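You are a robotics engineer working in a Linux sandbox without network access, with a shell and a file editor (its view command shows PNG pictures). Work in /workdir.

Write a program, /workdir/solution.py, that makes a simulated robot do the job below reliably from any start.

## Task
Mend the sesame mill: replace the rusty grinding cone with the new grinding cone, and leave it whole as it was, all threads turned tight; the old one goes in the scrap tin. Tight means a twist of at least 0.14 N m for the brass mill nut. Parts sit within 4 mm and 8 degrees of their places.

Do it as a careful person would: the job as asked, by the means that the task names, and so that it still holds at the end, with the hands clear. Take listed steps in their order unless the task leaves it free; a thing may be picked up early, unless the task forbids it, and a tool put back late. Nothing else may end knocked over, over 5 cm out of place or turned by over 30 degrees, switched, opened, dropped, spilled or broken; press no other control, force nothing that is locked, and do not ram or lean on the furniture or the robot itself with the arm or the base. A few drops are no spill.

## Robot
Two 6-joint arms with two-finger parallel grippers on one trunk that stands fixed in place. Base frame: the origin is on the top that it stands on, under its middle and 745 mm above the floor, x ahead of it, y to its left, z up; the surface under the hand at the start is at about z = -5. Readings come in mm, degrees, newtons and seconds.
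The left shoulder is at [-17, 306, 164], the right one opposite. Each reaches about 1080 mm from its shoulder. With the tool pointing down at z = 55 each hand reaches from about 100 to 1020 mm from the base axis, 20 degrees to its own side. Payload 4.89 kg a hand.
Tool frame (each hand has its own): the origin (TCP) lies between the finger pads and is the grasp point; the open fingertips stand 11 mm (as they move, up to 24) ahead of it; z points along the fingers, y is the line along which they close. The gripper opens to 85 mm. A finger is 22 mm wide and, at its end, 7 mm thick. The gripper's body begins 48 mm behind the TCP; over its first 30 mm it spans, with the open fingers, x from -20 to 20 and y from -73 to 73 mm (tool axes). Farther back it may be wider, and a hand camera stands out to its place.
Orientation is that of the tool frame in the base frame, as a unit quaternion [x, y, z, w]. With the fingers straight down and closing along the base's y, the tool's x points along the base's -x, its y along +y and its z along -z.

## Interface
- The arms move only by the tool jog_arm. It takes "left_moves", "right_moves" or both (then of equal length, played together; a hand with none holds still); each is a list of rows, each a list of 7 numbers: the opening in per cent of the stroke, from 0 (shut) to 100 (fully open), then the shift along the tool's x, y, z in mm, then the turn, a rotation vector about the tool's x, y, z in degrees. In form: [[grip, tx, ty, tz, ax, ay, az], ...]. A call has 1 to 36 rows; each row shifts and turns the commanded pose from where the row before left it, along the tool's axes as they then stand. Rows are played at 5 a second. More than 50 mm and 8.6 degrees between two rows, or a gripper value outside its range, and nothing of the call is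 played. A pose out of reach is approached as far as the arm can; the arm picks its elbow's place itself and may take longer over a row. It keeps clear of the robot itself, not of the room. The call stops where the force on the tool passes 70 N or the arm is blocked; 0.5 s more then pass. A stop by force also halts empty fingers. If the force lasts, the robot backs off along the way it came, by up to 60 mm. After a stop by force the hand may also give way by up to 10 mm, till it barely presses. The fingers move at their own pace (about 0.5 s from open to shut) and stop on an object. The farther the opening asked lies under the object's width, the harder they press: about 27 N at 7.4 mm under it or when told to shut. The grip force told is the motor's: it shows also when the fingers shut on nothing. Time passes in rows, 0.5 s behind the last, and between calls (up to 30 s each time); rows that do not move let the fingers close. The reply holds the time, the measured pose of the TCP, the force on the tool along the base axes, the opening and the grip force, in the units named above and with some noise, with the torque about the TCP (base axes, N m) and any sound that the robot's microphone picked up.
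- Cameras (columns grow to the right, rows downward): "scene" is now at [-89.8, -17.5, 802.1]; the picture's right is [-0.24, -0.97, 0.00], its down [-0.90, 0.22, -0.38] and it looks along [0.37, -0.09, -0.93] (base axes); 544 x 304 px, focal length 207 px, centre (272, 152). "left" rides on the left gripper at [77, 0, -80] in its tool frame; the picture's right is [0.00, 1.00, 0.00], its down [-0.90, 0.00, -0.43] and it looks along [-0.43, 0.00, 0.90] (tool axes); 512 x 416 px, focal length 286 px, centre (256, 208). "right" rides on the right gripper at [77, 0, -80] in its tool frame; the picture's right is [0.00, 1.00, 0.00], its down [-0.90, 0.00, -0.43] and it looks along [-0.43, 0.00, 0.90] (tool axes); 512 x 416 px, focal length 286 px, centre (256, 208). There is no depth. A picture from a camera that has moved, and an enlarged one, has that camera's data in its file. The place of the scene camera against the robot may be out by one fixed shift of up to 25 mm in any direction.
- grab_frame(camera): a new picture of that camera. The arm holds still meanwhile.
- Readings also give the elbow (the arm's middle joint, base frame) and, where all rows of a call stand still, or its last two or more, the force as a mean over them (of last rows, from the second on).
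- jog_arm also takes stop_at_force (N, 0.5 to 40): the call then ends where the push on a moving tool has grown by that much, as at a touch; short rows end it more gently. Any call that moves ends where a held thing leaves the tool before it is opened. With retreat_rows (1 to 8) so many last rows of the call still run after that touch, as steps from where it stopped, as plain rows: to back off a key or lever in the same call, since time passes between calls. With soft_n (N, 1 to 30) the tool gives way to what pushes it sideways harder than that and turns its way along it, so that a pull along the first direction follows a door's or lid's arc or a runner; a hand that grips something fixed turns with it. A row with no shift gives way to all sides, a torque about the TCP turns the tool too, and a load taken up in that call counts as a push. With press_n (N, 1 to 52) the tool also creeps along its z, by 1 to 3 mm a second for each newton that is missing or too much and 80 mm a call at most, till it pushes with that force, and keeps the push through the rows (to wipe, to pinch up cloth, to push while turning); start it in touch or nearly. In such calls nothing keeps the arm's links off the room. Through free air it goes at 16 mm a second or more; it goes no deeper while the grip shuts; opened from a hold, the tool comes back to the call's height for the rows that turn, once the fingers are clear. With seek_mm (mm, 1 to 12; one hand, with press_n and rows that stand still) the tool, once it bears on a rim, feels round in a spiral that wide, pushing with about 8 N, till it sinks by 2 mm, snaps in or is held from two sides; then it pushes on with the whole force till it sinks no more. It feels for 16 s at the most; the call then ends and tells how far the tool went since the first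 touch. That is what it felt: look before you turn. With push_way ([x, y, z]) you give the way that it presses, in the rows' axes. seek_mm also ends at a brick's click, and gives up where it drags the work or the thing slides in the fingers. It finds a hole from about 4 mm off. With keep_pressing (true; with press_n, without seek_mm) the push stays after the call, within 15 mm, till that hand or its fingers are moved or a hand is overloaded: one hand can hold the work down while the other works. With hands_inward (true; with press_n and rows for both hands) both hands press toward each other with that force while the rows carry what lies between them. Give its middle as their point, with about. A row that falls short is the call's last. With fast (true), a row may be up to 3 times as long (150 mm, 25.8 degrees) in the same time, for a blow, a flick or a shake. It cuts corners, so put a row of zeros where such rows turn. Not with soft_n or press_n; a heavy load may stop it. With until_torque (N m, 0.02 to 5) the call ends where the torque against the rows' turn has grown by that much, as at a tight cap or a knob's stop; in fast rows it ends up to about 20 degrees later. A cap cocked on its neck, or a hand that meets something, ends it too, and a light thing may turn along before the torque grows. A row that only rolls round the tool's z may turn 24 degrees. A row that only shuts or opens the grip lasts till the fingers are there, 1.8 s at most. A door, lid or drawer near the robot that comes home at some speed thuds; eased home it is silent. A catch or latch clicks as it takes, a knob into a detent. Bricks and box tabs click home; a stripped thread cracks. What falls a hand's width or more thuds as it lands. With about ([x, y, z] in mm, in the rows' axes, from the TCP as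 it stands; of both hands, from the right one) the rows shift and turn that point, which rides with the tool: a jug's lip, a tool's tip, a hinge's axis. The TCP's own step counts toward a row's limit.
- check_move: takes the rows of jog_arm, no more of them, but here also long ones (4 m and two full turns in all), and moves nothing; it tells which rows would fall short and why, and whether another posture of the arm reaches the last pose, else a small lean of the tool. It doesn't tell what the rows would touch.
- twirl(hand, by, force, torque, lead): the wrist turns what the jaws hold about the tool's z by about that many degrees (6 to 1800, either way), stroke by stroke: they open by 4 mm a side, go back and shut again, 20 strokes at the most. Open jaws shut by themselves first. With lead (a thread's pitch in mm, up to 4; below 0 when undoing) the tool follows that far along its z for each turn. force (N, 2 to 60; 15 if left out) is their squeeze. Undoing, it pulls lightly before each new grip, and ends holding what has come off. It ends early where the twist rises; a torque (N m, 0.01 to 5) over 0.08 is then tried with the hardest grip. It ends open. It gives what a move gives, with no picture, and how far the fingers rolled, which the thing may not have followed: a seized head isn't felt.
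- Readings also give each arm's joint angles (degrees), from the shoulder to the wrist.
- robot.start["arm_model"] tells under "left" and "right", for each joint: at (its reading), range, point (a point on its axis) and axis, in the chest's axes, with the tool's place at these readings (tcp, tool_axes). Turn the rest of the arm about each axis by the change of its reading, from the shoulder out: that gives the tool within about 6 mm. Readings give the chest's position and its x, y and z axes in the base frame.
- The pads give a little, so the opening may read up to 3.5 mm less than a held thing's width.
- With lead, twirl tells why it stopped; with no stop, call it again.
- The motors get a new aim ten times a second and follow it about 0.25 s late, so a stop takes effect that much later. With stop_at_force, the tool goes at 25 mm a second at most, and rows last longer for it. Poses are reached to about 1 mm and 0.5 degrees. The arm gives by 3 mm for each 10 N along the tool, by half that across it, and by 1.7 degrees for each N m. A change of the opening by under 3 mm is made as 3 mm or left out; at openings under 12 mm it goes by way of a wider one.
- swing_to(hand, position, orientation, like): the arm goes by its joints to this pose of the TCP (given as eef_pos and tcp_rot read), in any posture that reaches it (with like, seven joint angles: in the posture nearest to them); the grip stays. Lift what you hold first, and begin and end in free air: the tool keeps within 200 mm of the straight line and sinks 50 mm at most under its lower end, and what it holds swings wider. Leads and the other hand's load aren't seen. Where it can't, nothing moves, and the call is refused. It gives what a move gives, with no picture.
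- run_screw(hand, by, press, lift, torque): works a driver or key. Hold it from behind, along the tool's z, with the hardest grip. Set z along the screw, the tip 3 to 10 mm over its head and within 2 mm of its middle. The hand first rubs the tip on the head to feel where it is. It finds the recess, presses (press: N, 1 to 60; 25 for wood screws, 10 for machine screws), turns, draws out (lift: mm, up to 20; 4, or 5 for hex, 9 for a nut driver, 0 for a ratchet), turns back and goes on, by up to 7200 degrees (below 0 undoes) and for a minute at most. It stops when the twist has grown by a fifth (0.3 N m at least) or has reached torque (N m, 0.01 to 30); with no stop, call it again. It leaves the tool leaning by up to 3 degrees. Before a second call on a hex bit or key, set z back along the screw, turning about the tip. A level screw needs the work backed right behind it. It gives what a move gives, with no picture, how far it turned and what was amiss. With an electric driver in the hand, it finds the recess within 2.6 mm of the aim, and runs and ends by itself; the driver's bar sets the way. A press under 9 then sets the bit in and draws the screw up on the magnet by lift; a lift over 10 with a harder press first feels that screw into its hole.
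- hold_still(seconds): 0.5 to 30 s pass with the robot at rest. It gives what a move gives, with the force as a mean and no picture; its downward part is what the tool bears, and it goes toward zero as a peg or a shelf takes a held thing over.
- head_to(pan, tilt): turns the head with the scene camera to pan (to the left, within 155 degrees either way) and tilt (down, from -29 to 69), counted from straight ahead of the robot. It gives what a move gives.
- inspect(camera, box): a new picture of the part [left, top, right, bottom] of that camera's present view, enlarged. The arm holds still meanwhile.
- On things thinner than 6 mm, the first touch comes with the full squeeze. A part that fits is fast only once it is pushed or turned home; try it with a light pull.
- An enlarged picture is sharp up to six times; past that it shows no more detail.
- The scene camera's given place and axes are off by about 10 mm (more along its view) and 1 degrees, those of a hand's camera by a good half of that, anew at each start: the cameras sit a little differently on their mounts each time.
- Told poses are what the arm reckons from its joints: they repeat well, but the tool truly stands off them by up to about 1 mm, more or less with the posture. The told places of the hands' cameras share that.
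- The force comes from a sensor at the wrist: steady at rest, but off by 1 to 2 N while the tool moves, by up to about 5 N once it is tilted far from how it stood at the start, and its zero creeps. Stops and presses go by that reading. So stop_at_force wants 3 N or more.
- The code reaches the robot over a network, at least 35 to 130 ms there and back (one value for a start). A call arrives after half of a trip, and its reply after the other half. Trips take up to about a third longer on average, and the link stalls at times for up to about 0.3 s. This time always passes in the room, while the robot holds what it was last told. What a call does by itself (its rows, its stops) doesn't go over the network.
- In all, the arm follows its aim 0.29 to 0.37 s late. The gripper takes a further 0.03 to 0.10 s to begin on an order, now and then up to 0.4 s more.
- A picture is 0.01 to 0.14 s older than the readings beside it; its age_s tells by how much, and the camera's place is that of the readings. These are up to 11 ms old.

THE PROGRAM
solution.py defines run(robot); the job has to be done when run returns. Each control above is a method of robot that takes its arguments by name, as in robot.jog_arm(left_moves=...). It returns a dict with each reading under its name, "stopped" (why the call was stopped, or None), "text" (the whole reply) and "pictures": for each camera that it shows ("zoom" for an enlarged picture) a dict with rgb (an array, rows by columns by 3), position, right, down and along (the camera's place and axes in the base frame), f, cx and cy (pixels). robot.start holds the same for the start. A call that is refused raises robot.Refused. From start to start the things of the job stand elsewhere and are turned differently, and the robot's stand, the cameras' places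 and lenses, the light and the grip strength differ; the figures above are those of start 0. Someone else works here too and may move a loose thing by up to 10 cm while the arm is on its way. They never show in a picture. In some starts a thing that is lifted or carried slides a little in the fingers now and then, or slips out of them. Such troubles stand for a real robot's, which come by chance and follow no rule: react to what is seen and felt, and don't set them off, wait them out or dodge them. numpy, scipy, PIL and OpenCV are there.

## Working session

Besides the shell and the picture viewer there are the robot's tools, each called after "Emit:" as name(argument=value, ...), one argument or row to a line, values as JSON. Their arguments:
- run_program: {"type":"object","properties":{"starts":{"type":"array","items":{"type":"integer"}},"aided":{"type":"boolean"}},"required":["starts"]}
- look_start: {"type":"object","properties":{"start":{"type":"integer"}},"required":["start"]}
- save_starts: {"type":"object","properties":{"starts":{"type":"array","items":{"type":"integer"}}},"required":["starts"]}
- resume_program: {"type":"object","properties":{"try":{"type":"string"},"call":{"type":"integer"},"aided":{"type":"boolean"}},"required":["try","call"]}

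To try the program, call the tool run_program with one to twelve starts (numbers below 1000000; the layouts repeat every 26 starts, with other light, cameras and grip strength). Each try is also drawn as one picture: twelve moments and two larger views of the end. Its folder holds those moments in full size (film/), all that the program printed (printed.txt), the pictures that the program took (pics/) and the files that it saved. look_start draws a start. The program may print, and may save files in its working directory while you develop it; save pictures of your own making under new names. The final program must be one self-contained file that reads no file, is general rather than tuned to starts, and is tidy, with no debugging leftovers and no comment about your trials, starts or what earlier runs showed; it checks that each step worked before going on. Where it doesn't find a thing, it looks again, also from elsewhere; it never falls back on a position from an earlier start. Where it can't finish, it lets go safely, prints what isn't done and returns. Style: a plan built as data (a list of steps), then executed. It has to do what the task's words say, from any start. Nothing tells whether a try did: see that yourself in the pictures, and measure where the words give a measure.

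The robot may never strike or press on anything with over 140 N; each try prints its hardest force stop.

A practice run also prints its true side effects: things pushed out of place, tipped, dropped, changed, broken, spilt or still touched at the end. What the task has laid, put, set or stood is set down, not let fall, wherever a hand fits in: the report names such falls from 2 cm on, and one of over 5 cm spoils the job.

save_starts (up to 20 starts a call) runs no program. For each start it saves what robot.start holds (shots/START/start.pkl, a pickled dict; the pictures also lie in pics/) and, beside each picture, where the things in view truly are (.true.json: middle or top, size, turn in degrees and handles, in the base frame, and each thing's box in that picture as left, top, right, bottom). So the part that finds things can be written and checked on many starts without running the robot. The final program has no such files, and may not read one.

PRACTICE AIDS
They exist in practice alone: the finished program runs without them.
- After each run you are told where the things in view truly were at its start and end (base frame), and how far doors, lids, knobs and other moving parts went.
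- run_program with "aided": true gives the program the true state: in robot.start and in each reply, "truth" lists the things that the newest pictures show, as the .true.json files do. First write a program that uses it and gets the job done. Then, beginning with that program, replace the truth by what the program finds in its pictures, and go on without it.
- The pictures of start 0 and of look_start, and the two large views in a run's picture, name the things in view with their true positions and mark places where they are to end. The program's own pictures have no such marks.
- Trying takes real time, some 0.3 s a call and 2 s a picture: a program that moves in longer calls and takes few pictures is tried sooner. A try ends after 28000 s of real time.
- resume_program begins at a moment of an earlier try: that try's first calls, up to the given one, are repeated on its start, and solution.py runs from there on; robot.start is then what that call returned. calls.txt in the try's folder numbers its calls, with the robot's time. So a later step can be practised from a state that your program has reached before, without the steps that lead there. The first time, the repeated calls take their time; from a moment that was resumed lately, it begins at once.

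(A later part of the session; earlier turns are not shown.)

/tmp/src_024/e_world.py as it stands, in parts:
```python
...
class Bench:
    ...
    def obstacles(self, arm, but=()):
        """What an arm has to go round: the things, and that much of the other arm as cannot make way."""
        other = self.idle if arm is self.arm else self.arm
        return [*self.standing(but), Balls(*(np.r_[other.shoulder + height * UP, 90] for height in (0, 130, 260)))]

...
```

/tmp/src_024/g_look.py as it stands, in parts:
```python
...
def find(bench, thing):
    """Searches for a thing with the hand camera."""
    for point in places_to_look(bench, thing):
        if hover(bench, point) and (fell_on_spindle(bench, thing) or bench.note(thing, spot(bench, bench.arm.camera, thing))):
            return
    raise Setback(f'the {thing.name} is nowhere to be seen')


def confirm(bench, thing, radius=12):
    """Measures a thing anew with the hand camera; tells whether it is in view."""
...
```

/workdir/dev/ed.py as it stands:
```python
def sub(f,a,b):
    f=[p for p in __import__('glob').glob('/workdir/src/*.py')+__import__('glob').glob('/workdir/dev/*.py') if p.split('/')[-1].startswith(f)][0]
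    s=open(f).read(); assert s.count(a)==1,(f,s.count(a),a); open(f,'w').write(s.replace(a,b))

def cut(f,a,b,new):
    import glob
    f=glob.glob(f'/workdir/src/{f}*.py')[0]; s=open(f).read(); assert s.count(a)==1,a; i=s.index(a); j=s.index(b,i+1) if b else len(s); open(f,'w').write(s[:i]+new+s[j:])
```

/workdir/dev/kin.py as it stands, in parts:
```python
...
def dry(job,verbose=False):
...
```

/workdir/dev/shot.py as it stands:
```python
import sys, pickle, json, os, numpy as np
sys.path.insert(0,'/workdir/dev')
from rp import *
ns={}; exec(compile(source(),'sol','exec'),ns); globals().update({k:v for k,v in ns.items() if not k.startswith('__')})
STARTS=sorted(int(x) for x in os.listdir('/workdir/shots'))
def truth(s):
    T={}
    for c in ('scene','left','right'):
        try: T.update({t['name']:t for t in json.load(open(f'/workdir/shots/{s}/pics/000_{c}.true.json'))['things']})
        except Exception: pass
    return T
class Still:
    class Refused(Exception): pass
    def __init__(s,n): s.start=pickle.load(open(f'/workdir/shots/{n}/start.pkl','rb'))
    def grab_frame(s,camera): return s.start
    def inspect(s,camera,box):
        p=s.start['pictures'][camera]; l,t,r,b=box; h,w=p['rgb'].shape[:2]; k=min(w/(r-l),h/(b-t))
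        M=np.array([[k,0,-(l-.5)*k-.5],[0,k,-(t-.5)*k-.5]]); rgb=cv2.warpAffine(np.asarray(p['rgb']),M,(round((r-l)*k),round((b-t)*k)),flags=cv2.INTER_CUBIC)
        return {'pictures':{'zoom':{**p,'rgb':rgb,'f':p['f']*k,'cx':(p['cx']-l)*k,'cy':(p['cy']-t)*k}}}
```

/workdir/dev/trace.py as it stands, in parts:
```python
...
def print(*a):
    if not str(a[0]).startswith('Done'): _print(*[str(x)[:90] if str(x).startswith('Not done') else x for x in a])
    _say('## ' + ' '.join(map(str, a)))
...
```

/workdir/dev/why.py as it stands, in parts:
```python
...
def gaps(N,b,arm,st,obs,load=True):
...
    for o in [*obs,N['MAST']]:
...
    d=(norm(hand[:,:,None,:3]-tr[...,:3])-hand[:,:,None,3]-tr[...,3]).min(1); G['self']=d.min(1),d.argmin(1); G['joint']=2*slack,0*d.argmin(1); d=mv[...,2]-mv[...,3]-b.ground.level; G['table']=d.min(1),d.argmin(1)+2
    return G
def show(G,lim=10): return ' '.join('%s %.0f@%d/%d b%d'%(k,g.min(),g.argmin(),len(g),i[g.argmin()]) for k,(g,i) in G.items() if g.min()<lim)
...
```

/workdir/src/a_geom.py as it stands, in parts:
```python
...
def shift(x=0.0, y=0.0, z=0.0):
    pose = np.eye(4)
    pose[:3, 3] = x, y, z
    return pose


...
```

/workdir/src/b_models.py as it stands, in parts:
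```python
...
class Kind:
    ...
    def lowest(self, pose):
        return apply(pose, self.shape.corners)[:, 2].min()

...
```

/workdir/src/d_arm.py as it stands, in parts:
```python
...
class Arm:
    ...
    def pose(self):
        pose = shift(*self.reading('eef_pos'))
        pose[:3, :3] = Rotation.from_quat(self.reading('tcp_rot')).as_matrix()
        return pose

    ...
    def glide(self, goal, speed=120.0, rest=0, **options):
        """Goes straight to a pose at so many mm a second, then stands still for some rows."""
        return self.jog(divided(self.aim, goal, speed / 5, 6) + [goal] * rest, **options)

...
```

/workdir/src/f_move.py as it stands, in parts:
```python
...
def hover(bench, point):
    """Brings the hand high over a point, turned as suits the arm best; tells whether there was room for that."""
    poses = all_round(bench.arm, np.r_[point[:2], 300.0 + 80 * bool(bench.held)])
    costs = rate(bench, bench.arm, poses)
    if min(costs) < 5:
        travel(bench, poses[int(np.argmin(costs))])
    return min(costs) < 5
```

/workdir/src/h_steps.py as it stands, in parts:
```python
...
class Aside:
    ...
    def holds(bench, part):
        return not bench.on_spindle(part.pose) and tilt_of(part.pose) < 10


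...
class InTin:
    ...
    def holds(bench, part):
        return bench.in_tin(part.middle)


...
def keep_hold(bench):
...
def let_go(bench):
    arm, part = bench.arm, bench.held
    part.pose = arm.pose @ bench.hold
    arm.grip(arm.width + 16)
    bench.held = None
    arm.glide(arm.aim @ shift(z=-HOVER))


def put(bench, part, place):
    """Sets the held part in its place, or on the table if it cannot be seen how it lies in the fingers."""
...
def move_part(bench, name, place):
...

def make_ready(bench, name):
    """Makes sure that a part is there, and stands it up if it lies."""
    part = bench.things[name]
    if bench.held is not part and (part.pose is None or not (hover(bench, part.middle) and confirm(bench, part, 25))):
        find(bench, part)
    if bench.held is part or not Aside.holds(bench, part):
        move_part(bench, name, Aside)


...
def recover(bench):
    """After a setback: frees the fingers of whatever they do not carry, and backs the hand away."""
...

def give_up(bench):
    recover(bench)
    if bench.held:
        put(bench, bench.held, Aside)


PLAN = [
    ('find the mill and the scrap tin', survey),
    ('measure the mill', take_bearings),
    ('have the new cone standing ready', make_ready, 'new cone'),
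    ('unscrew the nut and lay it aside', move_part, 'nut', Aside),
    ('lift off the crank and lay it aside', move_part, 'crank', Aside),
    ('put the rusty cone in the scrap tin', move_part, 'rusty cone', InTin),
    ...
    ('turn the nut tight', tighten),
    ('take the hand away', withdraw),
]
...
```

View /tmp/m.png

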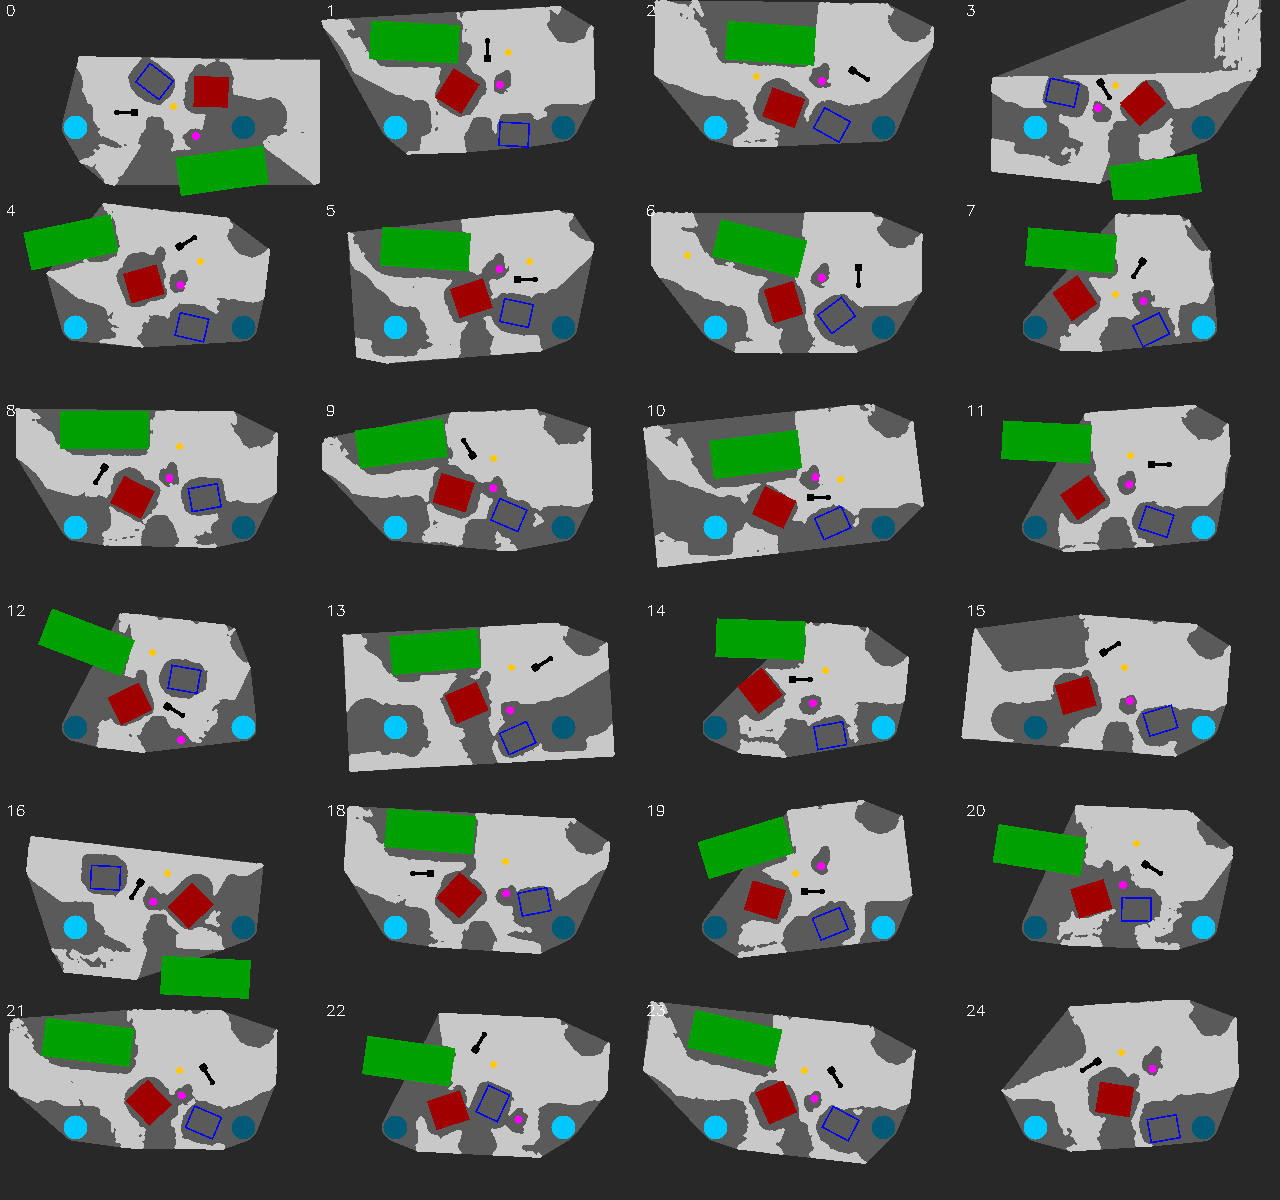

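```bash
cd /workdir && cat dev/why.py | head -60; cat dev/kin.py | head -120
```

```text
import sys; sys.path.insert(0,'/workdir/dev')
from kin import *
np.set_printoptions(suppress=True,precision=0,linewidth=200)
class Stop(BaseException): pass
def gaps(N,b,arm,st,obs,load=True):
    links,hand,slack=b.balls(arm,st,load); mv=np.concatenate([links[:,2:],hand],1); tr=links[:,None,:14]; G={}
    for o in [*obs,N['MAST']]:
        d=o.distance(mv[...,:3])-mv[...,3]-10*(o is N['MAST']); G[getattr(o,'name','mast' if o is N['MAST'] else 'arm')]=d.min(1),d.argmin(1)+2
    d=(norm(hand[:,:,None,:3]-tr[...,:3])-hand[:,:,None,3]-tr[...,3]).min(1); G['self']=d.min(1),d.argmin(1); G['joint']=2*slack,0*d.argmin(1); d=mv[...,2]-mv[...,3]-b.ground.level; G['table']=d.min(1),d.argmin(1)+2
    return G
def show(G,lim=10): return ' '.join('%s %.0f@%d/%d b%d'%(k,g.min(),g.argmin(),len(g),i[g.argmin()]) for k,(g,i) in G.items() if g.min()<lim)
def why(job):
    N,rob,B,out=dry(job,True); bw=N['best_way']; last=[]
    def best_way(b,arm,c,obs): c=list(c); last.append((b,arm,c,obs)); return bw(b,arm,c,obs)
    N['best_way']=best_way; rt=N['rate']; R=[]
    def rate(b,arm,poses,but=(),start=None): r=rt(b,arm,poses,but,start); R.append((b,arm,poses,but,r)); return r
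    N['rate']=rate; cg=N['choose_grasp']
    def choose(*a): R.clear(); return cg(*a)
    N['choose_grasp']=choose
    def pr(a):
        if a.startswith('Setback'): print(job,a); out.append(a); raise Stop()
    N['print']=pr
    try: N['run'](rob)
    except Stop: pass
    b=(last or R)[-1][0]; print(' ',{t.name:np.r_[t.middle[:2],yaw_of(t.pose)].astype(int).tolist() for t in b.standing()},b.arm.name,b.arm.stance(b.arm.aim),b.idle.stance(b.idle.aim))
    if not out: return
    if 'clear way' in out[-1]:
        b,arm,c,obs=last[-1]; print('  ',c[0])
        for w in c[:1]+c[-6:]: print('    ',len(w),w[1][2],show(gaps(N,b,arm,N['stepped'](w,3),obs)))
    elif 'out of the way' in out[-1]:
        for b,arm,c,obs in last[-60::6]: print('    ',arm.name,c[0][-1],show(gaps(N,b,arm,N['stepped'](c[0],3),obs)))
    else:
        for b,arm,poses,but,r in R[-24:]: st=np.array([arm.stance(p) for p in poses]); print('    ',arm.name,len(poses),st[-1],'%.1f'%r.min(),show(gaps(N,b,arm,st,b.obstacles(arm,but),False),0))
if __name__=='__main__':
    for a in sys.argv[1:]: why(tuple(map(int,(a+':0').split(':')[:2])))
"""kinematic dry run with perfect perception: kin.py [drop] starts..."""
import sys,time; sys.path.insert(0,'/workdir/dev')
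from shot import *
from multiprocessing import Pool
cv2.setNumThreads(1)
NAMES={'mill':('sesame mill',0),'scrap tin':('scrap tin',0),'leaflet':('sesame mill leaflet',0),'new cone':('new grinding cone',0)}
LEAF={0:(-155,-313,98),3:(-197,-178,98),16:(-188,-230,87)}
def true_poses(s):
    T=truth(s); P={}; m=T['sesame mill']; z=m['centre'][2]-99.5
    for n,(k,_) in NAMES.items():
        if k not in T: continue
        t=T[k]; c=t.get('centre',t.get('top')); a=turn(z=t['yaw'])
        if n=='new cone' and t.get('tilt',0)>10: a=turn(z={69:-117.6,147:3.5,43:-173}.get(s,t['yaw']-70))@turn(y=t['tilt'])@turn(z=22.5)
        P[n]=KINDS[n].laid(a,c,z) if n!='leaflet' else shift(c[0],c[1],z)@a
    if 'leaflet' not in P and s%26 in LEAF: x,y,a=LEAF[s%26]; P['leaflet']=shift(x,y,z)@turn(z=a)
    for n in ('nut','crank','rusty cone'): P[n]=P['mill']@shift(z=KINDS[n].seat)
    return P
class Kin(Still):
    def __init__(s,n):
        super().__init__(n); s.P=true_poses(n); s.pose={}; s.t=0; s.held=None
        for h in ('left','right'):
            p=shift(*s.start[h+'_eef_pos']); p[:3,:3]=Rotation.from_quat(s.start[h+'_tcp_rot']).as_matrix(); s.pose[h]=p
    def head_to(s,**k): return {}
    def jog_arm(s,**k):
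        h='left' if 'left_moves' in k else 'right'
        for r in k[h+'_moves']: s.pose[h]=s.pose[h]@shift(*r[1:4])@turn(*r[4:]); s.t+=.2
        p=s.pose[h]; w=r[0]*.85; s.t+=.7
        if s.held and s.held[2]==h:
            s.P[s.held[0]]=p@s.held[1]
            if w>s.held[3]: s.held=None
        elif not s.held:
            d,n,W=min((norm(apply(s.P[n],(x,0,z))-apply(p,(0,0,15))),n,W) for n in ('nut','crank','rusty cone','new cone') if n in s.P for x,z,W,_,_ in KINDS[n].waists)
            if w<W and d<12: s.held=n,inv(p)@s.P[n],h,W
        g=bool(s.held) and s.held[2]==h
        return {'stopped':None,h+'_eef_pos':p[:3,3],h+'_tcp_rot':Rotation.from_matrix(p[:3,:3]).as_quat(),h+'_grip_width':s.held[3] if g else w,h+'_moment':[0,0,.3*g]}
def dry(job,verbose=False):
    s,seed=job; out=[]; N={'print':lambda *a:out.append(a[0][:60]) if not a[0].startswith(('Done','The nut')) else None}; exec(compile(source(),'sol','exec'),N); rob=Kin(s); t0=time.process_time(); rng=np.random.default_rng(seed)
    def sees(b,cam,t):
        if t.name not in rob.P: return False
        v=N['View'].__new__(N['View']); v.camera=cam; v.told=cam.carrier()@cam.mount; v.f=cam.f; v.centre=cam.centre; v.rgb=np.zeros((*cam.size[::-1],1)); v.screens=b.screens(cam,t)
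        return N['exposure'](v,t.kind.shape,rob.P[t.name])>.6 or (t in (b.leaflet,b.mill,b.tin) and cam is b.head)
    N['spot']=lambda b,c,t: rob.P[t.name] if sees(b,c,t) else None
    N['measure']=lambda b,c,t,*a: (N['spot'](b,c,t),.7)
    N['match']=lambda *a: (rob.P['mill'],.7); N['fit_camera']=lambda *a,**k:(np.eye(4),rob.P['mill']); N['agreement']=lambda *a:.7
    N['Bench'].close_up=lambda *a:None; N['Ground'].update=lambda *a:None; pic=N['Bench'].picture; N['Bench'].picture=lambda b,c,*a: pic(b,c,*a) if c is b.head else None
    def mh(b): N['keep_hold'](b); return True
    N['measure_hold']=mh; N['comes_off']=lambda *a:True
    def lower(b,tool,e): b.arm.glide(tool); return True
    N['lower']=lower; lg=N['let_go']; info=[]; B=[]
    def let_go(b):
        info.append('%s%s%.0f/%.0f'%(b.arm.name[0].upper(),b.held.name[:2],N['slant'](b.hold),N['slant'](b.arm.pose))); p=b.held; lg(b)
        if p is b.nut and b.on_spindle(p.pose): rob.P['nut']=b.seat(p)
    N['let_go']=let_go; jog=N['Arm'].jog; least=[99,'']
    cal=N['calibrate']
    def calibrate(b,*a):
        B.append(b); return cal(b,*a)
    N['calibrate']=calibrate
    put=N['put']; count=[rng.integers(6) if seed else -1]
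    def putter(b,part,place):
        count[0]-=1
        if count[0]==-1:
            g=b.ground; gap=np.min([t.distance(g.points+15*UP) for t in b.standing([part])],0); gap=np.minimum(gap,MAST.distance(g.points+15*UP)); gap=np.where(signed_distance(~g.bare)>5,gap,0)
            while True:
                c=rng.choice(g.points[(gap>10)&(norm(g.points-(rob.P['new cone']+rob.P['mill']+rob.P['scrap tin'])[:3,3]/3)<280)]); r=rng.integers(len(part.kind.rests))
                p=part.kind.laid(turn(z=rng.uniform(0,360))@part.kind.rests[r][0],c,b.floor(c))
                if look_up(gap,apply(p,part.kind.shape.points)).min()>3: break
            rob.P[part.name]=p; rob.held=None; b.arm.jog([b.arm.aim]); info.append('<%s%s r%d>'%(part.name[:3],c[:2].astype(int),r))
        return put(b,part,place)
    N['put']=putter
    if verbose: return N,rob,B,out
    try: N['run'](rob)
    except Exception as e: import traceback; out.append(traceback.format_exc()[-500:])
    return '%s %.0fs cpu%.0f %s %s'%(job,rob.t,time.process_time()-t0,' '.join(i for k,i in enumerate(info) if not i.endswith(tuple(c+x for c in 'ure' for x in ('0/0','0/4'))) or k==0),sorted(o[:45] for o in set(out) if 'slipped' not in o) or '')
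if __name__=='__main__':
    A=[a for a in sys.argv[1:] if a!='drop']; jobs=[tuple(map(int,(a+':0').split(':')[:2])) for a in A] or [(s,s+1+int(os.environ.get('SEED',0)) if 'drop' in sys.argv else 0) for s in STARTS if s!=26]
    for r in Pool(2).imap(dry,jobs): print(r,flush=True)
```

```bash
cd /workdir && cat > /tmp/t9.py <<'EOF'
import sys; sys.path.insert(0,'/workdir/dev')
from why import *
np.set_printoptions(precision=2)
N,rob,B,out=dry((6,0),True); N['PLAN'][:]=N['PLAN'][:3]; N['run'](rob); b=B[0]; g=b.ground
print(b.mill.pose[:3,3], b.new_cone.pose[:3,3], b.arm.name)
for p in [(360,-80),(360,-150),(300,-200),(250,-250),(400,-200),(250,300),(270,400),(330,480),(360,560)]:
    st=np.array([[*p,h,0,0,0] for h in (30,110)],float)
    print(p,N['crowding'](b,b.arm,st,b.obstacles(b.arm,[b.nut]),False), show(gaps(N,b,b.arm,st,b.obstacles(b.arm,[b.nut]),False),40))
EOF
OMP_NUM_THREADS=1 python /tmp/t9.py
```

```text
[187.   80.   -1.5] [ 309.  -111.    -1.5] left
(360, -80) (array([-19.8 ,   0.49]), array([8.05, 1.83])) leaflet 5@0/2 b33 new cone -20@0/2 b41 table 19@0/2 b26
(360, -150) (array([-10.5 ,  36.54]), array([3.94, 0.07])) leaflet -1@0/2 b22 new cone -10@0/2 b47 table 19@0/2 b26
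(300, -200) (array([ 8.63, 38.58]), array([0.98, 0.05])) scrap tin 26@0/2 b40 leaflet 21@0/2 b22 new cone 9@0/2 b47 table 19@0/2 b26
(250, -250) (array([19.49, 69.49]), array([0.33, 0.01])) scrap tin 27@0/2 b40 table 19@0/2 b26
(400, -200) (array([-39.42,  27.97]), array([29.25,  0.1 ])) leaflet -39@0/2 b22 new cone -10@0/2 b47 table 19@0/2 b26
(250, 300) (array([-3.26, 10.46]), array([ 1.91, 36.23])) self 10@1/2 b3 joint -3@0/2 b0 table 19@0/2 b26
(270, 400) (array([-6.09, -5.45]), array([3.23, 2.79])) mast 20@1/2 b14 self -5@1/2 b3 joint -6@0/2 b0 table 19@0/2 b26
(330, 480) (array([ 9.53, 26.35]), array([0.67, 0.12])) joint 10@0/2 b0 table 19@0/2 b26
(360, 560) (array([19.49, 38.53]), array([0.33, 0.04])) joint 25@0/2 b0 table 19@0/2 b26
```

```bash
cd /workdir && cat > /tmp/e17.py <<'EOF'
import sys; sys.path.insert(0,'/workdir/dev')
from ed import *
cut('h', "def make_ready(bench, name):", "\n\n# ---", '''def ensure(bench, name, place):
    """Looks whether a part is in its place, and brings it there if it is not."""
    part = bench.things[name]
    if bench.held is not part and (part.pose is None or not (hover(bench, part.middle) and confirm(bench, part, 25))):
        find(bench, part)
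    if bench.held is part or not place.holds(bench, part):
        move_part(bench, name, place)
''')
sub('h', "make_ready, 'new cone'),", "ensure, 'new cone', Aside),")
sub('h', """    ('take the hand away', withdraw),""", """    ('see that the rusty cone is still in the scrap tin', ensure, 'rusty cone', InTin),
    ('take the hand away', withdraw),""")
cut('h', "def give_up(bench):", "\n\nPLAN", '''def give_up(bench):
    """Sets down what the hand holds: on bare table if there is a way, else gently on what is right under it."""
    arm, part = bench.arm, bench.held
    with suppress(Setback):
        recover(bench)
        if bench.held:
            put(bench, part, Aside)
    if bench.held:
        keep_hold(bench)
        arm.glide(shift(z=bench.ground.level - part.kind.lowest(part.pose)) @ arm.aim, 15, stop_at_force=4)
        let_go(bench)
''')
EOF
python /tmp/e17.py && cat src/d_arm.py
```

```text
from c_view import *

# ---------------------------------------------------------------- the robot

UPPER_ARM, FOREARM, WRIST_ASIDE, WRIST_AHEAD, HAND_LENGTH = 425.0, 392.0, 134.0, 100.0, 242.0
ROLL_LIMIT = 165.0
STROKE = 85.0
UP = np.array([0.0, 0.0, 1.0])
MAST = Shape(screens=[lathe((56, -10), (56, 90), sides=12), block((-120, 62), (-32, 32), (60, 130)),
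                      np.vstack([ring(24, 120, 8, x=-15), ring(26, 740, 8, x=-140)])])


class Setback(Exception):
    """Something did not go as meant; the step may be tried again."""


class Cramped(Setback):
    """The arm at work lacks room; the other one may have more."""


class Link:
    """The robot's controls and its newest readings."""

    def __init__(self, robot):
        self.robot, self.readings = robot, dict(robot.start)

    def call(self, control, **arguments):
        try:
            reply = getattr(self.robot, control)(**arguments)
        except self.robot.Refused as refusal:
            raise Setback(f'{control} was refused: {refusal}') from refusal
        self.readings.update(reply)
        return reply


def fingertip(opening):
    return np.sqrt(57.5 ** 2 - (opening / 2 - 5.5) ** 2) - 32.5


def finger_shape(opening):
    half, tip = opening / 2, fingertip(opening)
    return Shape(screens=[block((-x, x), (side * half, side * y), zs) for side in (1, -1) for x, y, zs in (
        (12, half + 8, (tip - 40, tip)), (12, half + 20, (tip - 40, tip - 4)), (18, 75, (-70, tip - 30)))])


def hand_balls(opening):
    """Rows of (x, y, z, radius) in the tool frame that fill fingers, gripper, camera and last wrist link."""
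    half, tip = opening / 2, fingertip(opening)
    finger = [(x, half + 3.5, z, 4.5) for x in (-7.5, 7.5) for z in (tip - 4, tip - 12)]
    finger += [(x, half + 6, tip - 22, 7.5) for x in (-4, 4)]
    finger += [(0, half + 17, tip - 53, 17), (0, half / 2 + 36, -52, 20)]
    body = [(0, 0, -75, 30), (0, 0, -110, 42), (0, 0, -150, 44), (0, 0, -195, 46), (0, 0, -250, 52),
            (82, 0, -92, 35), (48, 0, -125, 26)]
    return np.array(finger + [(x, -y, z, radius) for x, y, z, radius in finger] + body)


def between(start, end, share):
    pose = start @ turn(*share * rotvec(inv(start) @ end))
    pose[:3, 3] += share * (end - start)[:3, 3]
    return pose


def divided(start, end, length, angle):
    count = int(max(apart(start, end) / length, norm(rotvec(inv(start) @ end)) / angle)) + 1
    return [between(start, end, (k + 1) / count) for k in range(count)]


class Arm:
    """One arm. A stance is the TCP's x, y, z and the wrist's pitch, lean and roll; snags are stances where it stuck."""

    def __init__(self, link, name):
        self.link, self.name, self.side = link, name, 1 if name == 'right' else -1
        self.shoulder = np.add(link.readings['chest position'], link.readings['arm_model'][name]['point'][0])
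        self.camera = Camera(name, link.readings['pictures'][name], lambda: self.pose)
        self.aim, self.opening, self.snags = self.pose, min(self.width, STROKE), []

    def reading(self, name):
        return np.array(self.link.readings[f'{self.name}_{name}'], float)

    @property
    def width(self):
        return float(self.reading('grip_width'))

    @property
    def pose(self):
        pose = shift(*self.reading('eef_pos'))
        pose[:3, :3] = Rotation.from_quat(self.reading('tcp_rot')).as_matrix()
        return pose

    def plane(self, points, aside):
        """Forward and inward axes of the arm when the points lie that far beside its plane."""
        x, y = np.moveaxis(points[..., :2] - self.shoulder[:2], -1, 0)
        heading = np.arctan2(y, x) - self.side * np.arcsin(np.clip(aside / np.hypot(x, y), -1, 1))
        forward = np.stack([np.cos(heading), np.sin(heading), 0 * heading], -1)
        return forward, self.side * np.cross(UP, forward)

    def stance(self, pose):
        x, y, z, place = pose[:3].T
        forward, inward = self.plane(place - HAND_LENGTH * z, WRIST_ASIDE)
        pitch = np.arctan2(-z @ forward, -z[2])
        ahead = np.cos(pitch) * forward - np.sin(pitch) * UP
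        return np.r_[place, np.degrees([pitch, np.arcsin(z @ inward), np.arctan2(ahead @ y, -ahead @ x)])]

    def postures(self, stances):
        """For each stance: the tool's pose, balls that fill the links, and the degrees left to any joint's end."""
        place, (pitch, lean, roll) = stances[:, :3], np.radians(stances[:, 3:].T[..., None])
        forward, inward = self.plane(place, WRIST_ASIDE + HAND_LENGTH * np.sin(lean[:, 0]))
        ahead = np.cos(pitch) * forward - np.sin(pitch) * UP
        z = np.sin(lean) * inward - np.cos(lean) * (np.sin(pitch) * forward + np.cos(pitch) * UP)
        x = -np.cos(roll) * ahead - np.sin(roll) * np.cross(z, ahead)
        tools = np.tile(np.eye(4), (len(stances), 1, 1))
        tools[:, :3] = np.stack([x, np.cross(z, x), z, place], -1)
        wrist = place - HAND_LENGTH * z - WRIST_AHEAD * ahead - WRIST_ASIDE * inward - self.shoulder
        span = np.maximum(norm(wrist), 1.0)
        bend = np.arccos(np.clip((span ** 2 - UPPER_ARM ** 2 - FOREARM ** 2) / (2 * UPPER_ARM * FOREARM), -1, 1))
        raised = (np.arctan2((wrist * forward).sum(1), wrist[:, 2])
                  - np.arctan2(FOREARM * np.sin(bend), UPPER_ARM + FOREARM * np.cos(bend)))
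        elbow = UPPER_ARM * (np.sin(raised)[:, None] * forward + np.cos(raised)[:, None] * UP)
        links = [(0 * elbow - 110 * UP, 76), (0 * elbow, 68), (80 * inward, 61), (150 * inward, 61)]
        links += [(194 * inward + x * forward + y * UP, 20) for x, y, _ in ring(41, 0, 8) if y < 1]
        links += [(share * elbow + 138 * inward, 58) for share in (0.17, 0.33, 0.5, 0.67, 0.83)]
        links += [(elbow + aside * inward, 68) for aside in (152, 80, 7)]
        links += [(elbow + share * (wrist - elbow) + 7 * inward, 50) for share in (0.2, 0.36, 0.52, 0.68, 0.84)]
        links += [(wrist + aside * inward + out * ahead, 50) for aside, out in ((-5, 0), (65, 0), (134, -12), (134, 50))]
        balls = np.stack([np.c_[self.shoulder + centres, np.full(len(stances), radius)] for centres, radius in links], 1)
        raised, bend, pitch, lean, roll = np.degrees([raised, bend, pitch[:, 0], lean[:, 0], roll[:, 0]])
        slack = np.min([raised + 90, 160 - bend, bend - 10, raised + bend - pitch + 60, 70 - abs(lean),
                        ROLL_LIMIT - abs(roll), 180 - 100 * abs((wrist * inward).sum(1))], axis=0)
        return tools, balls, slack

    def jog(self, poses, turning=8.5, **options):
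        """Goes through the poses, each in one row if a row can be that long; tells whether an asked-for stop came."""
        poses = [pose for start, end in zip([self.aim, *poses], poses) for pose in divided(start, end, 49, turning)]
        for first in range(0, len(poses), 36):
            way = [self.aim, *poses[first:first + 36]]
            steps = [inv(before) @ after for before, after in zip(way, way[1:])]
            rows = [np.r_[100 * self.opening / STROKE, step[:3, 3], rotvec(step)].round(4).tolist() for step in steps]
            stopped = self.link.call('jog_arm', **{f'{self.name}_moves': rows}, **options)['stopped']
            self.reckon(way[0], way[-1], stopped or 'press_n' in options)
            if stopped and 'asked' not in stopped and 'seek_mm' not in options:
                if 'left the tool' not in stopped:
                    self.snags.append(self.stance(self.pose))
                raise Setback(stopped)
            if stopped:
                return True
        return False

    def reckon(self, start, end, astray):
        """Rows count from the commanded pose, which is not told: blends the pose asked for with the one measured."""
        measured = self.pose
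        self.aim = between(end, measured, 1.0 if norm(rotvec(inv(end) @ measured)) > 1.5 else 0.15)
        trust = 1.0 if astray or apart(end, measured) > 3 else 0.25 + min(apart(start, end) / 600, 0.5)
        self.aim[:3, 3] = between(end, measured, trust)[:3, 3]

    def glide(self, goal, speed=120.0, rest=0, **options):
        """Goes straight to a pose at so many mm a second, then stands still for some rows."""
        return self.jog(divided(self.aim, goal, speed / 5, 6) + [goal] * rest, **options)

    def settle(self, goal, tolerance=0.3):
        for _ in range(6):
            self.glide(goal)
            if norm((self.pose - goal)[:2, 3]) < tolerance:
                return

    def roll(self, angle, pace=22.0, lead=0.0, **options):
        """Turns about the tool's axis by pace degrees a row, advancing by lead for each full turn."""
        count = int(abs(angle) / pace) + 1
        turned = np.linspace(0, angle, count + 1)[1:]
        return self.jog([self.aim @ shift(z=lead * part / 360) @ turn(z=part) for part in turned], 23, **options)

    def grip(self, opening):
        self.opening = float(np.clip(opening, 0, STROKE))
        self.jog([self.aim] * 2)

    def feel(self):
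        """The force and the torque on the tool at rest, along the base axes."""
        self.jog([self.aim] * 3)
        return self.reading('force'), self.reading('moment')
```

```bash
cd /workdir && cat src/c_view.py; cat build.py
```

```text
from b_models import *

# ---------------------------------------------------------------- pictures and edge fitting


def told_pose(picture):
    pose = shift(*picture['position'])
    pose[:3, :3] = Rotation.from_matrix(np.c_[picture['right'], picture['down'], picture['along']]).as_matrix()
    return pose


class Camera:
    """A camera's lens, its told place on its carrier, and the error of that place as far as it is known."""

    def __init__(self, name, picture, carrier=shift):
        self.name, self.carrier, self.size = name, carrier, np.array(picture['rgb'].shape[1::-1])
        self.f, self.centre = picture['f'], np.array([picture['cx'], picture['cy']])
        self.mount, self.error = inv(carrier()) @ told_pose(picture), np.eye(4)
        self.calibrated = False

    @property
    def pose(self):
        return self.carrier() @ self.mount @ self.error

    def box(self, points, margin):
        """The part of the picture that shows the points with a margin in mm, enlarged six times at most."""
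        local = apply(inv(self.pose), points)
        scales = self.f / np.maximum(local[:, 2:], 30.0)
        pixels = local[:, :2] * scales + self.centre
        low, high = np.clip([(pixels - margin * scales).min(0), (pixels + margin * scales).max(0)], 0, self.size)
        extent = self.size * max(*(high - low) / self.size, 1 / 6)
        corner = np.clip((low + high - extent) / 2, 0, self.size - extent)
        return np.r_[corner, corner + extent]


class View:
    """One picture with its camera's pose; screens are the (shape, pose) pairs known to be in the way."""

    def __init__(self, picture, camera, screens=()):
        self.rgb, self.told = np.asarray(picture['rgb']), told_pose(picture)
        self.f, self.centre = picture['f'], np.array([picture['cx'], picture['cy']]) - 0.5
        self.camera, self.screens = camera, list(screens)
        self.smooth = cv2.GaussianBlur(self.rgb.astype(np.float32), (0, 0), 1.0)
        level = cv2.GaussianBlur(self.smooth.mean(2), (0, 0), 8)[..., None] + 40
        self.slopes = [cv2.Sobel(self.smooth, -1, 1 - k, k) / (8 * level) for k in (0, 1)]
        self.hues = name_colours(self.smooth)
        self._maps = {}

    @property
    def pose(self):
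        return self.told @ self.camera.error

    @property
    def eye(self):
        return self.pose[:3, 3]

    def pixels(self, points, pose=None):
        local = apply(inv(self.pose if pose is None else pose), points)
        return local[..., :2] / np.maximum(local[..., 2:], 1.0) * self.f + self.centre

    def scale(self, point):
        return self.f / max(apply(inv(self.pose), point)[2], 1.0)

    def on_plane(self, pixels, z):
        flat = (np.asarray(pixels, float) - self.centre) / self.f
        rays = np.concatenate([flat, np.ones_like(flat[..., :1])], -1) @ self.pose[:3, :3].T
        return self.eye + rays * (z - self.eye[2]) / np.minimum(rays[..., 2:], -1e-3)

    def shows(self, pixels, border=3):
        return ((pixels >= border) & (pixels < np.array(self.rgb.shape[1::-1]) - border)).all(-1)

    def unscreened(self, points, margin=1.0):
        free = self.shows(self.pixels(points))
        for shape, pose in self.screens:
            free[free] = ~shape.hides(apply(inv(pose), points[free]), apply(inv(pose), self.eye), margin)
        return free

    def outline(self, shape, pose, camera_pose=None):
        """Visible edge points of a shape: in its own frame, in pixels, and their normals in the picture."""
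        camera_pose = self.pose if camera_pose is None else camera_pose
        points, tangents = shape.edges_seen(apply(inv(pose), camera_pose[:3, 3]))
        free = self.unscreened(apply(pose, points))
        points, tangents = points[free], tangents[free]
        pixels = self.pixels(apply(pose, points), camera_pose)
        along = self.pixels(apply(pose, points + 0.1 * tangents), camera_pose) - pixels
        normals = along[:, ::-1] * (1, -1) / (norm(along)[:, None] + 1e-9)
        inside = self.shows(pixels)
        return points[inside], pixels[inside], normals[inside]

    def edge_strength(self, pixels, normals):
        slope_x, slope_y = (sample(slope, pixels) for slope in self.slopes)
        return across(slope_x, slope_y, normals[..., :1], normals[..., 1:])

    def maps(self, shrink):
        """At a reduced size: how edge-like the picture is in eight directions, and how like each named colour."""
        if shrink not in self._maps:
            maps = {name: likeness[::shrink, ::shrink] for name, likeness in self.hues.items()}
            for way in range(8):
                angle = way * np.pi / 8
                strength = clarity(across(*self.slopes, float(np.cos(angle)), float(np.sin(angle))))
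                strength = cv2.dilate(strength, np.ones((shrink | 1, shrink | 1), np.uint8))
                maps[way] = cv2.GaussianBlur(strength, (0, 0), 0.6 * shrink)[::shrink, ::shrink]
            self._maps[shrink] = maps
        return self._maps[shrink]

    def painted(self, shape, pose):
        """The pixels at which each of a shape's colours should show."""
        for name, points in shape.paint:
            points = apply(pose, points[~shape.hides(points, apply(inv(pose), self.eye), -0.6)])
            points = points[self.unscreened(points)]
            if len(points):
                yield name, self.pixels(points)


def ramp(values, zero, one):
    return np.clip((values - zero) / (one - zero), 0, 1)


def name_colours(rgb):
    red, green, blue = np.moveaxis(np.log(rgb + 8), -1, 0)
    warm, yellow, light = red - green, green - blue, rgb.max(-1)
    pale = (abs(warm) < 0.1) & (light > 110) & (yellow > 0.03) & (yellow < 0.35)
    beige = float(np.percentile(yellow[pale], 70)) if pale.sum() > 500 else 0.15
    neutral = ramp(abs(warm), 0.22, 0.12)
    return {
        'table': neutral * ramp(abs(yellow - beige), 0.16, 0.09) * ramp(light, 70, 100),
        'steel': neutral * ramp(beige - yellow, 0.02, 0.08) * ramp(yellow, -0.25, -0.15) * ramp(light, 50, 90),
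        'paper': neutral * ramp(light, 80, 130),
        'black': ramp(abs(warm), 0.4, 0.25) * ramp(light, 150, 90) * ramp(yellow, -0.35, -0.22),
        'brass': ramp(yellow - beige, 0.03, 0.3) * ramp(warm - 0.6 * yellow, 0.15, 0.0),
        'brown': ramp(warm, 0.12, 0.3) * ramp(warm - 0.5 * yellow, -0.05, 0.1),
        'blue': ramp(yellow, -0.16, -0.26) * ramp(warm, -0.15, -0.3),
    }


def sample(image, pixels):
    if not pixels.size:
        return np.zeros(pixels.shape[:2] + image.shape[2:], np.float32)
    return cv2.remap(image, pixels.astype(np.float32), None, cv2.INTER_LINEAR, borderMode=cv2.BORDER_REPLICATE)


def across(slope_x, slope_y, normal_x, normal_y):
    over, along = slope_x * normal_x + slope_y * normal_y, slope_y * normal_x - slope_x * normal_y
    return np.maximum(np.sqrt(np.einsum('...k,...k', over, over)) - np.sqrt(np.einsum('...k,...k', along, along)), 0)


def clarity(strength):
    return strength ** 2 / (strength ** 2 + 0.03 ** 2)


def nearest_edges(view, pixels, normals, reach):
    """For each outline point, the best edge within reach pixels along its normal, and how clear it is."""
    steps = np.arange(-np.ceil(reach) - 1, np.ceil(reach) + 2)
    strength = view.edge_strength(pixels[:, None] + steps[:, None] * normals[:, None], normals[:, None])
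    before, here, after = strength[:, :-2], strength[:, 1:-1], strength[:, 2:]
    merit = ((here >= before) & (here > after)) * clarity(here) * np.exp(-0.8 * (steps[1:-1] / reach) ** 2)
    best = np.arange(len(pixels)), merit.argmax(1)
    fraction = (before - after)[best] / (2 * (before - 2 * here + after)[best] - 1e-9)
    offsets = steps[1:-1][best[1]] + np.clip(fraction, -0.5, 0.5)
    return pixels + offsets[:, None] * normals, (merit[best] > 0) * clarity(here[best])


def fit_edges(layout, spread, reaches):
    """Finds the parameters, zero give or take spread, that lay the model edges on the pictures' edges.

    layout(parameters) lists (view, camera pose, shape, shape pose); reaches are search widths in mm.
    """
    spread = np.asarray(spread, float)
    found = np.zeros(len(spread))
    for reach in reaches:
        matches = []
        for view, camera_pose, shape, pose in layout(found):
            points, pixels, normals = view.outline(shape, pose, camera_pose)
            width = max(reach * view.scale(apply(pose, shape.middle)), 1.5)
            matches.append((points, normals / (0.3 * width), *nearest_edges(view, pixels, normals, width)))

        def misses(parameters):
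            return np.concatenate([((view.pixels(apply(pose, points), camera_pose) - targets) * normals).sum(1)
                                   for (view, camera_pose, _, pose), (points, normals, targets, _)
                                   in zip(layout(parameters), matches)])

        clear = np.concatenate([match[3] for match in matches])
        miss = misses(found)
        slope = np.array([(misses(found + 0.01 * unit) - miss) / 0.01 for unit in np.eye(len(found))]).T
        step = np.zeros(len(found))
        for _ in range(6):
            weighted = slope.T * clear / (1 + (miss + slope @ step) ** 2) ** 1.5
            step = -np.linalg.solve(weighted @ slope + np.diag(spread ** -2), weighted @ miss + found / spread ** 2)
        found += step
    return found


def exposure(view, shape, pose):
    """1 where enough of a shape is in view to judge it, falling to 0 where it is nearly hidden."""
    points, _ = shape.edges_seen(apply(inv(pose), view.eye))
    return float(ramp(view.unscreened(apply(pose, points)).sum() / (len(points) + 1), 0.15, 0.55))


def agreement(view, shape, pose, slack=0.3):
    """How well the picture bears out a shape's visible edges and colours, from 0 to 1."""
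    _, pixels, normals = view.outline(shape, pose)
    if len(pixels) < 12:
        return 0.0
    width = max(slack * view.scale(apply(pose, shape.middle)), 1.0)
    targets, clear = nearest_edges(view, pixels, normals, width)
    edges = np.mean(clear * np.exp(-0.5 * (norm(targets - pixels) / width) ** 2))
    colours = [sample(view.hues[name], spots[None]).mean() for name, spots in view.painted(shape, pose)]
    tinted = ramp(np.mean(colours or [0.4]), shape.tint - 0.35, shape.tint)
    return float(edges * (0.4 + 0.6 * tinted)) * exposure(view, shape, pose)


def nudged(pose, parameters, pivot, axes):
    """The pose shifted along and turned about the given axes, through a point in its own frame."""
    frame = shift(*apply(pose, pivot))
    frame[:3, :3] = axes[:3, :3]
    return frame @ shift(*parameters[:3]) @ turn(*parameters[3:6]) @ inv(frame) @ pose


def refine(view, shape, pose, spread, axes, reaches):
    found = fit_edges(lambda p: [(view, view.pose, shape, nudged(pose, p, shape.middle, axes))], spread, reaches)
    pose = nudged(pose, found, shape.middle, axes)
    return pose, agreement(view, shape, pose)


def search(view, shape, poses, radius, grain=1.0):
    """Slides each pose level by up to radius mm to where its edges and colours match best; best first."""
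    shrink = max(1, round(grain * view.scale(apply(poses[0], shape.middle))))
    spans = [int(np.clip(radius * view.scale(apply(pose, shape.middle)) / shrink, 1, 150)) for pose in poses]
    rim = max(spans)
    maps = {key: np.pad(layer, rim + 1) for key, layer in view.maps(shrink).items()}

    def slide(keys, pixels, span):
        cells = np.rint(pixels / shrink).astype(int) + rim + 1
        return sum(maps[key][v - span:v + span + 1, u - span:u + span + 1] for key, (u, v) in zip(keys, cells)) / len(cells)

    results = []
    for pose, span in zip(poses, spans):
        _, pixels, normals = view.outline(shape, pose)
        if len(pixels) < 12:
            continue
        stride = len(pixels) // 120 + 1
        ways = np.rint(np.arctan2(normals[::stride, 1], normals[::stride, 0]) * 8 / np.pi).astype(int) % 8
        score = slide(ways, pixels[::stride], span) * exposure(view, shape, pose)
        colours = [slide([name] * len(spots), spots, span) for name, spots in view.painted(shape, pose)]
        score *= 0.25 + 0.75 * np.mean(colours or [0.3], axis=0)
        row, column = np.unravel_index(score.argmax(), score.shape)
        middle = apply(pose, shape.middle)
        moved = view.on_plane(view.pixels(middle) + (np.array([column, row]) - span) * shrink, middle[2])
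        results.append((shift(*(moved - middle)) @ pose, float(score.max())))
    return sorted(results, key=lambda result: -result[1])


def match(view, shape, poses, radius, spread, axes=np.eye(4)):
    """The best fitting pose near any of the given ones, with its agreement: a coarse search, then fine ones."""
    grain = float(np.clip(min(radius / 10, 2 * shape.grain), 0.8, max(3.0, shape.grain)))
    rough = [pose for pose, _ in search(view, shape, poses, radius, grain)[:3]]
    if not rough:
        return poses[0], 0.0
    fits = [refine(view, shape, pose, spread, axes, np.geomspace(2.5 * grain, 0.4, 7)) for pose in rough]
    for fine, reach in ((0.6, 1.5), (0.6, 1.5), (0.3, 0.6)):
        yaws = np.linspace(-1, 1, 15 // len(rough)) * spread[5] / len(rough) if fine > 0.5 else [0]
        near = [nudged(pose, (0, 0, 0, 0, 0, yaw), shape.middle, axes) for pose in rough for yaw in yaws]
        fits += [refine(view, shape, pose, spread, axes, np.geomspace(reach, 0.4, 5))
                 for pose, _ in search(view, shape, near, 3 + grain, fine)[:2]]
        best = max(fits, key=lambda fit: fit[1])
        rough = best[:1]
    return best


def sightings(view, kind, table, likelihood):
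    """Rough poses, with scores, in which a kind of thing may rest on the table, at patches of its first colour."""
    shape = kind.shape
    colour, points = shape.paint[0]
    extent = np.ptp(points, axis=0).max()
    width = extent * view.scale(view.on_plane(view.camera.size / 2, table))
    blob = (cv2.GaussianBlur(view.hues[colour], (0, 0), max(1.0, 0.25 * width))
            - cv2.GaussianBlur(view.hues[colour], (0, 0), max(3.0, 0.7 * width)))
    rows, columns = np.nonzero((blob == ndimage.maximum_filter(blob, int(width) | 5)) & (blob > 0.04))
    spots = view.on_plane(np.c_[columns, rows], table + points[:, 2].min())
    weights = view.unscreened(spots, -10) * likelihood(spots) * blob[rows, columns]
    found = []
    for spot in spots[np.argsort(-weights)[:min(8, np.count_nonzero(weights))]]:
        rough = search(view, shape, kind.resting(view.eye, spot, table, 12, points.mean(0)), 20 + 0.5 * extent, shape.grain)[:3]
        found += search(view, shape, [pose for pose, _ in rough], shape.grain, shape.grain)[:1] if rough else []
    return [(pose, score * float(likelihood(apply(pose, shape.middle)))) for pose, score in found]
import glob, re, sys
parts=[]
for f in sorted(glob.glob('/workdir/src/*.py')):
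    s=open(f).read()
    s=re.sub(r'^from [a-z]_\w+ import \*\n\n','',s)
    parts.append(s.strip('\n'))
out='\n\n\n'.join(parts)+'\n'
if 'final' not in sys.argv: out+=open('/workdir/dev/trace.py').read()
for extra in sys.argv[1:]:
    if extra.endswith('.py'): out+=open(extra).read()
open('/workdir/solution.py','w').write(out)
compile(out,'solution.py','exec'); print(out.count('\n'),'lines')
```

```bash
cd /workdir && python build.py
```

```text
1923 lines
```

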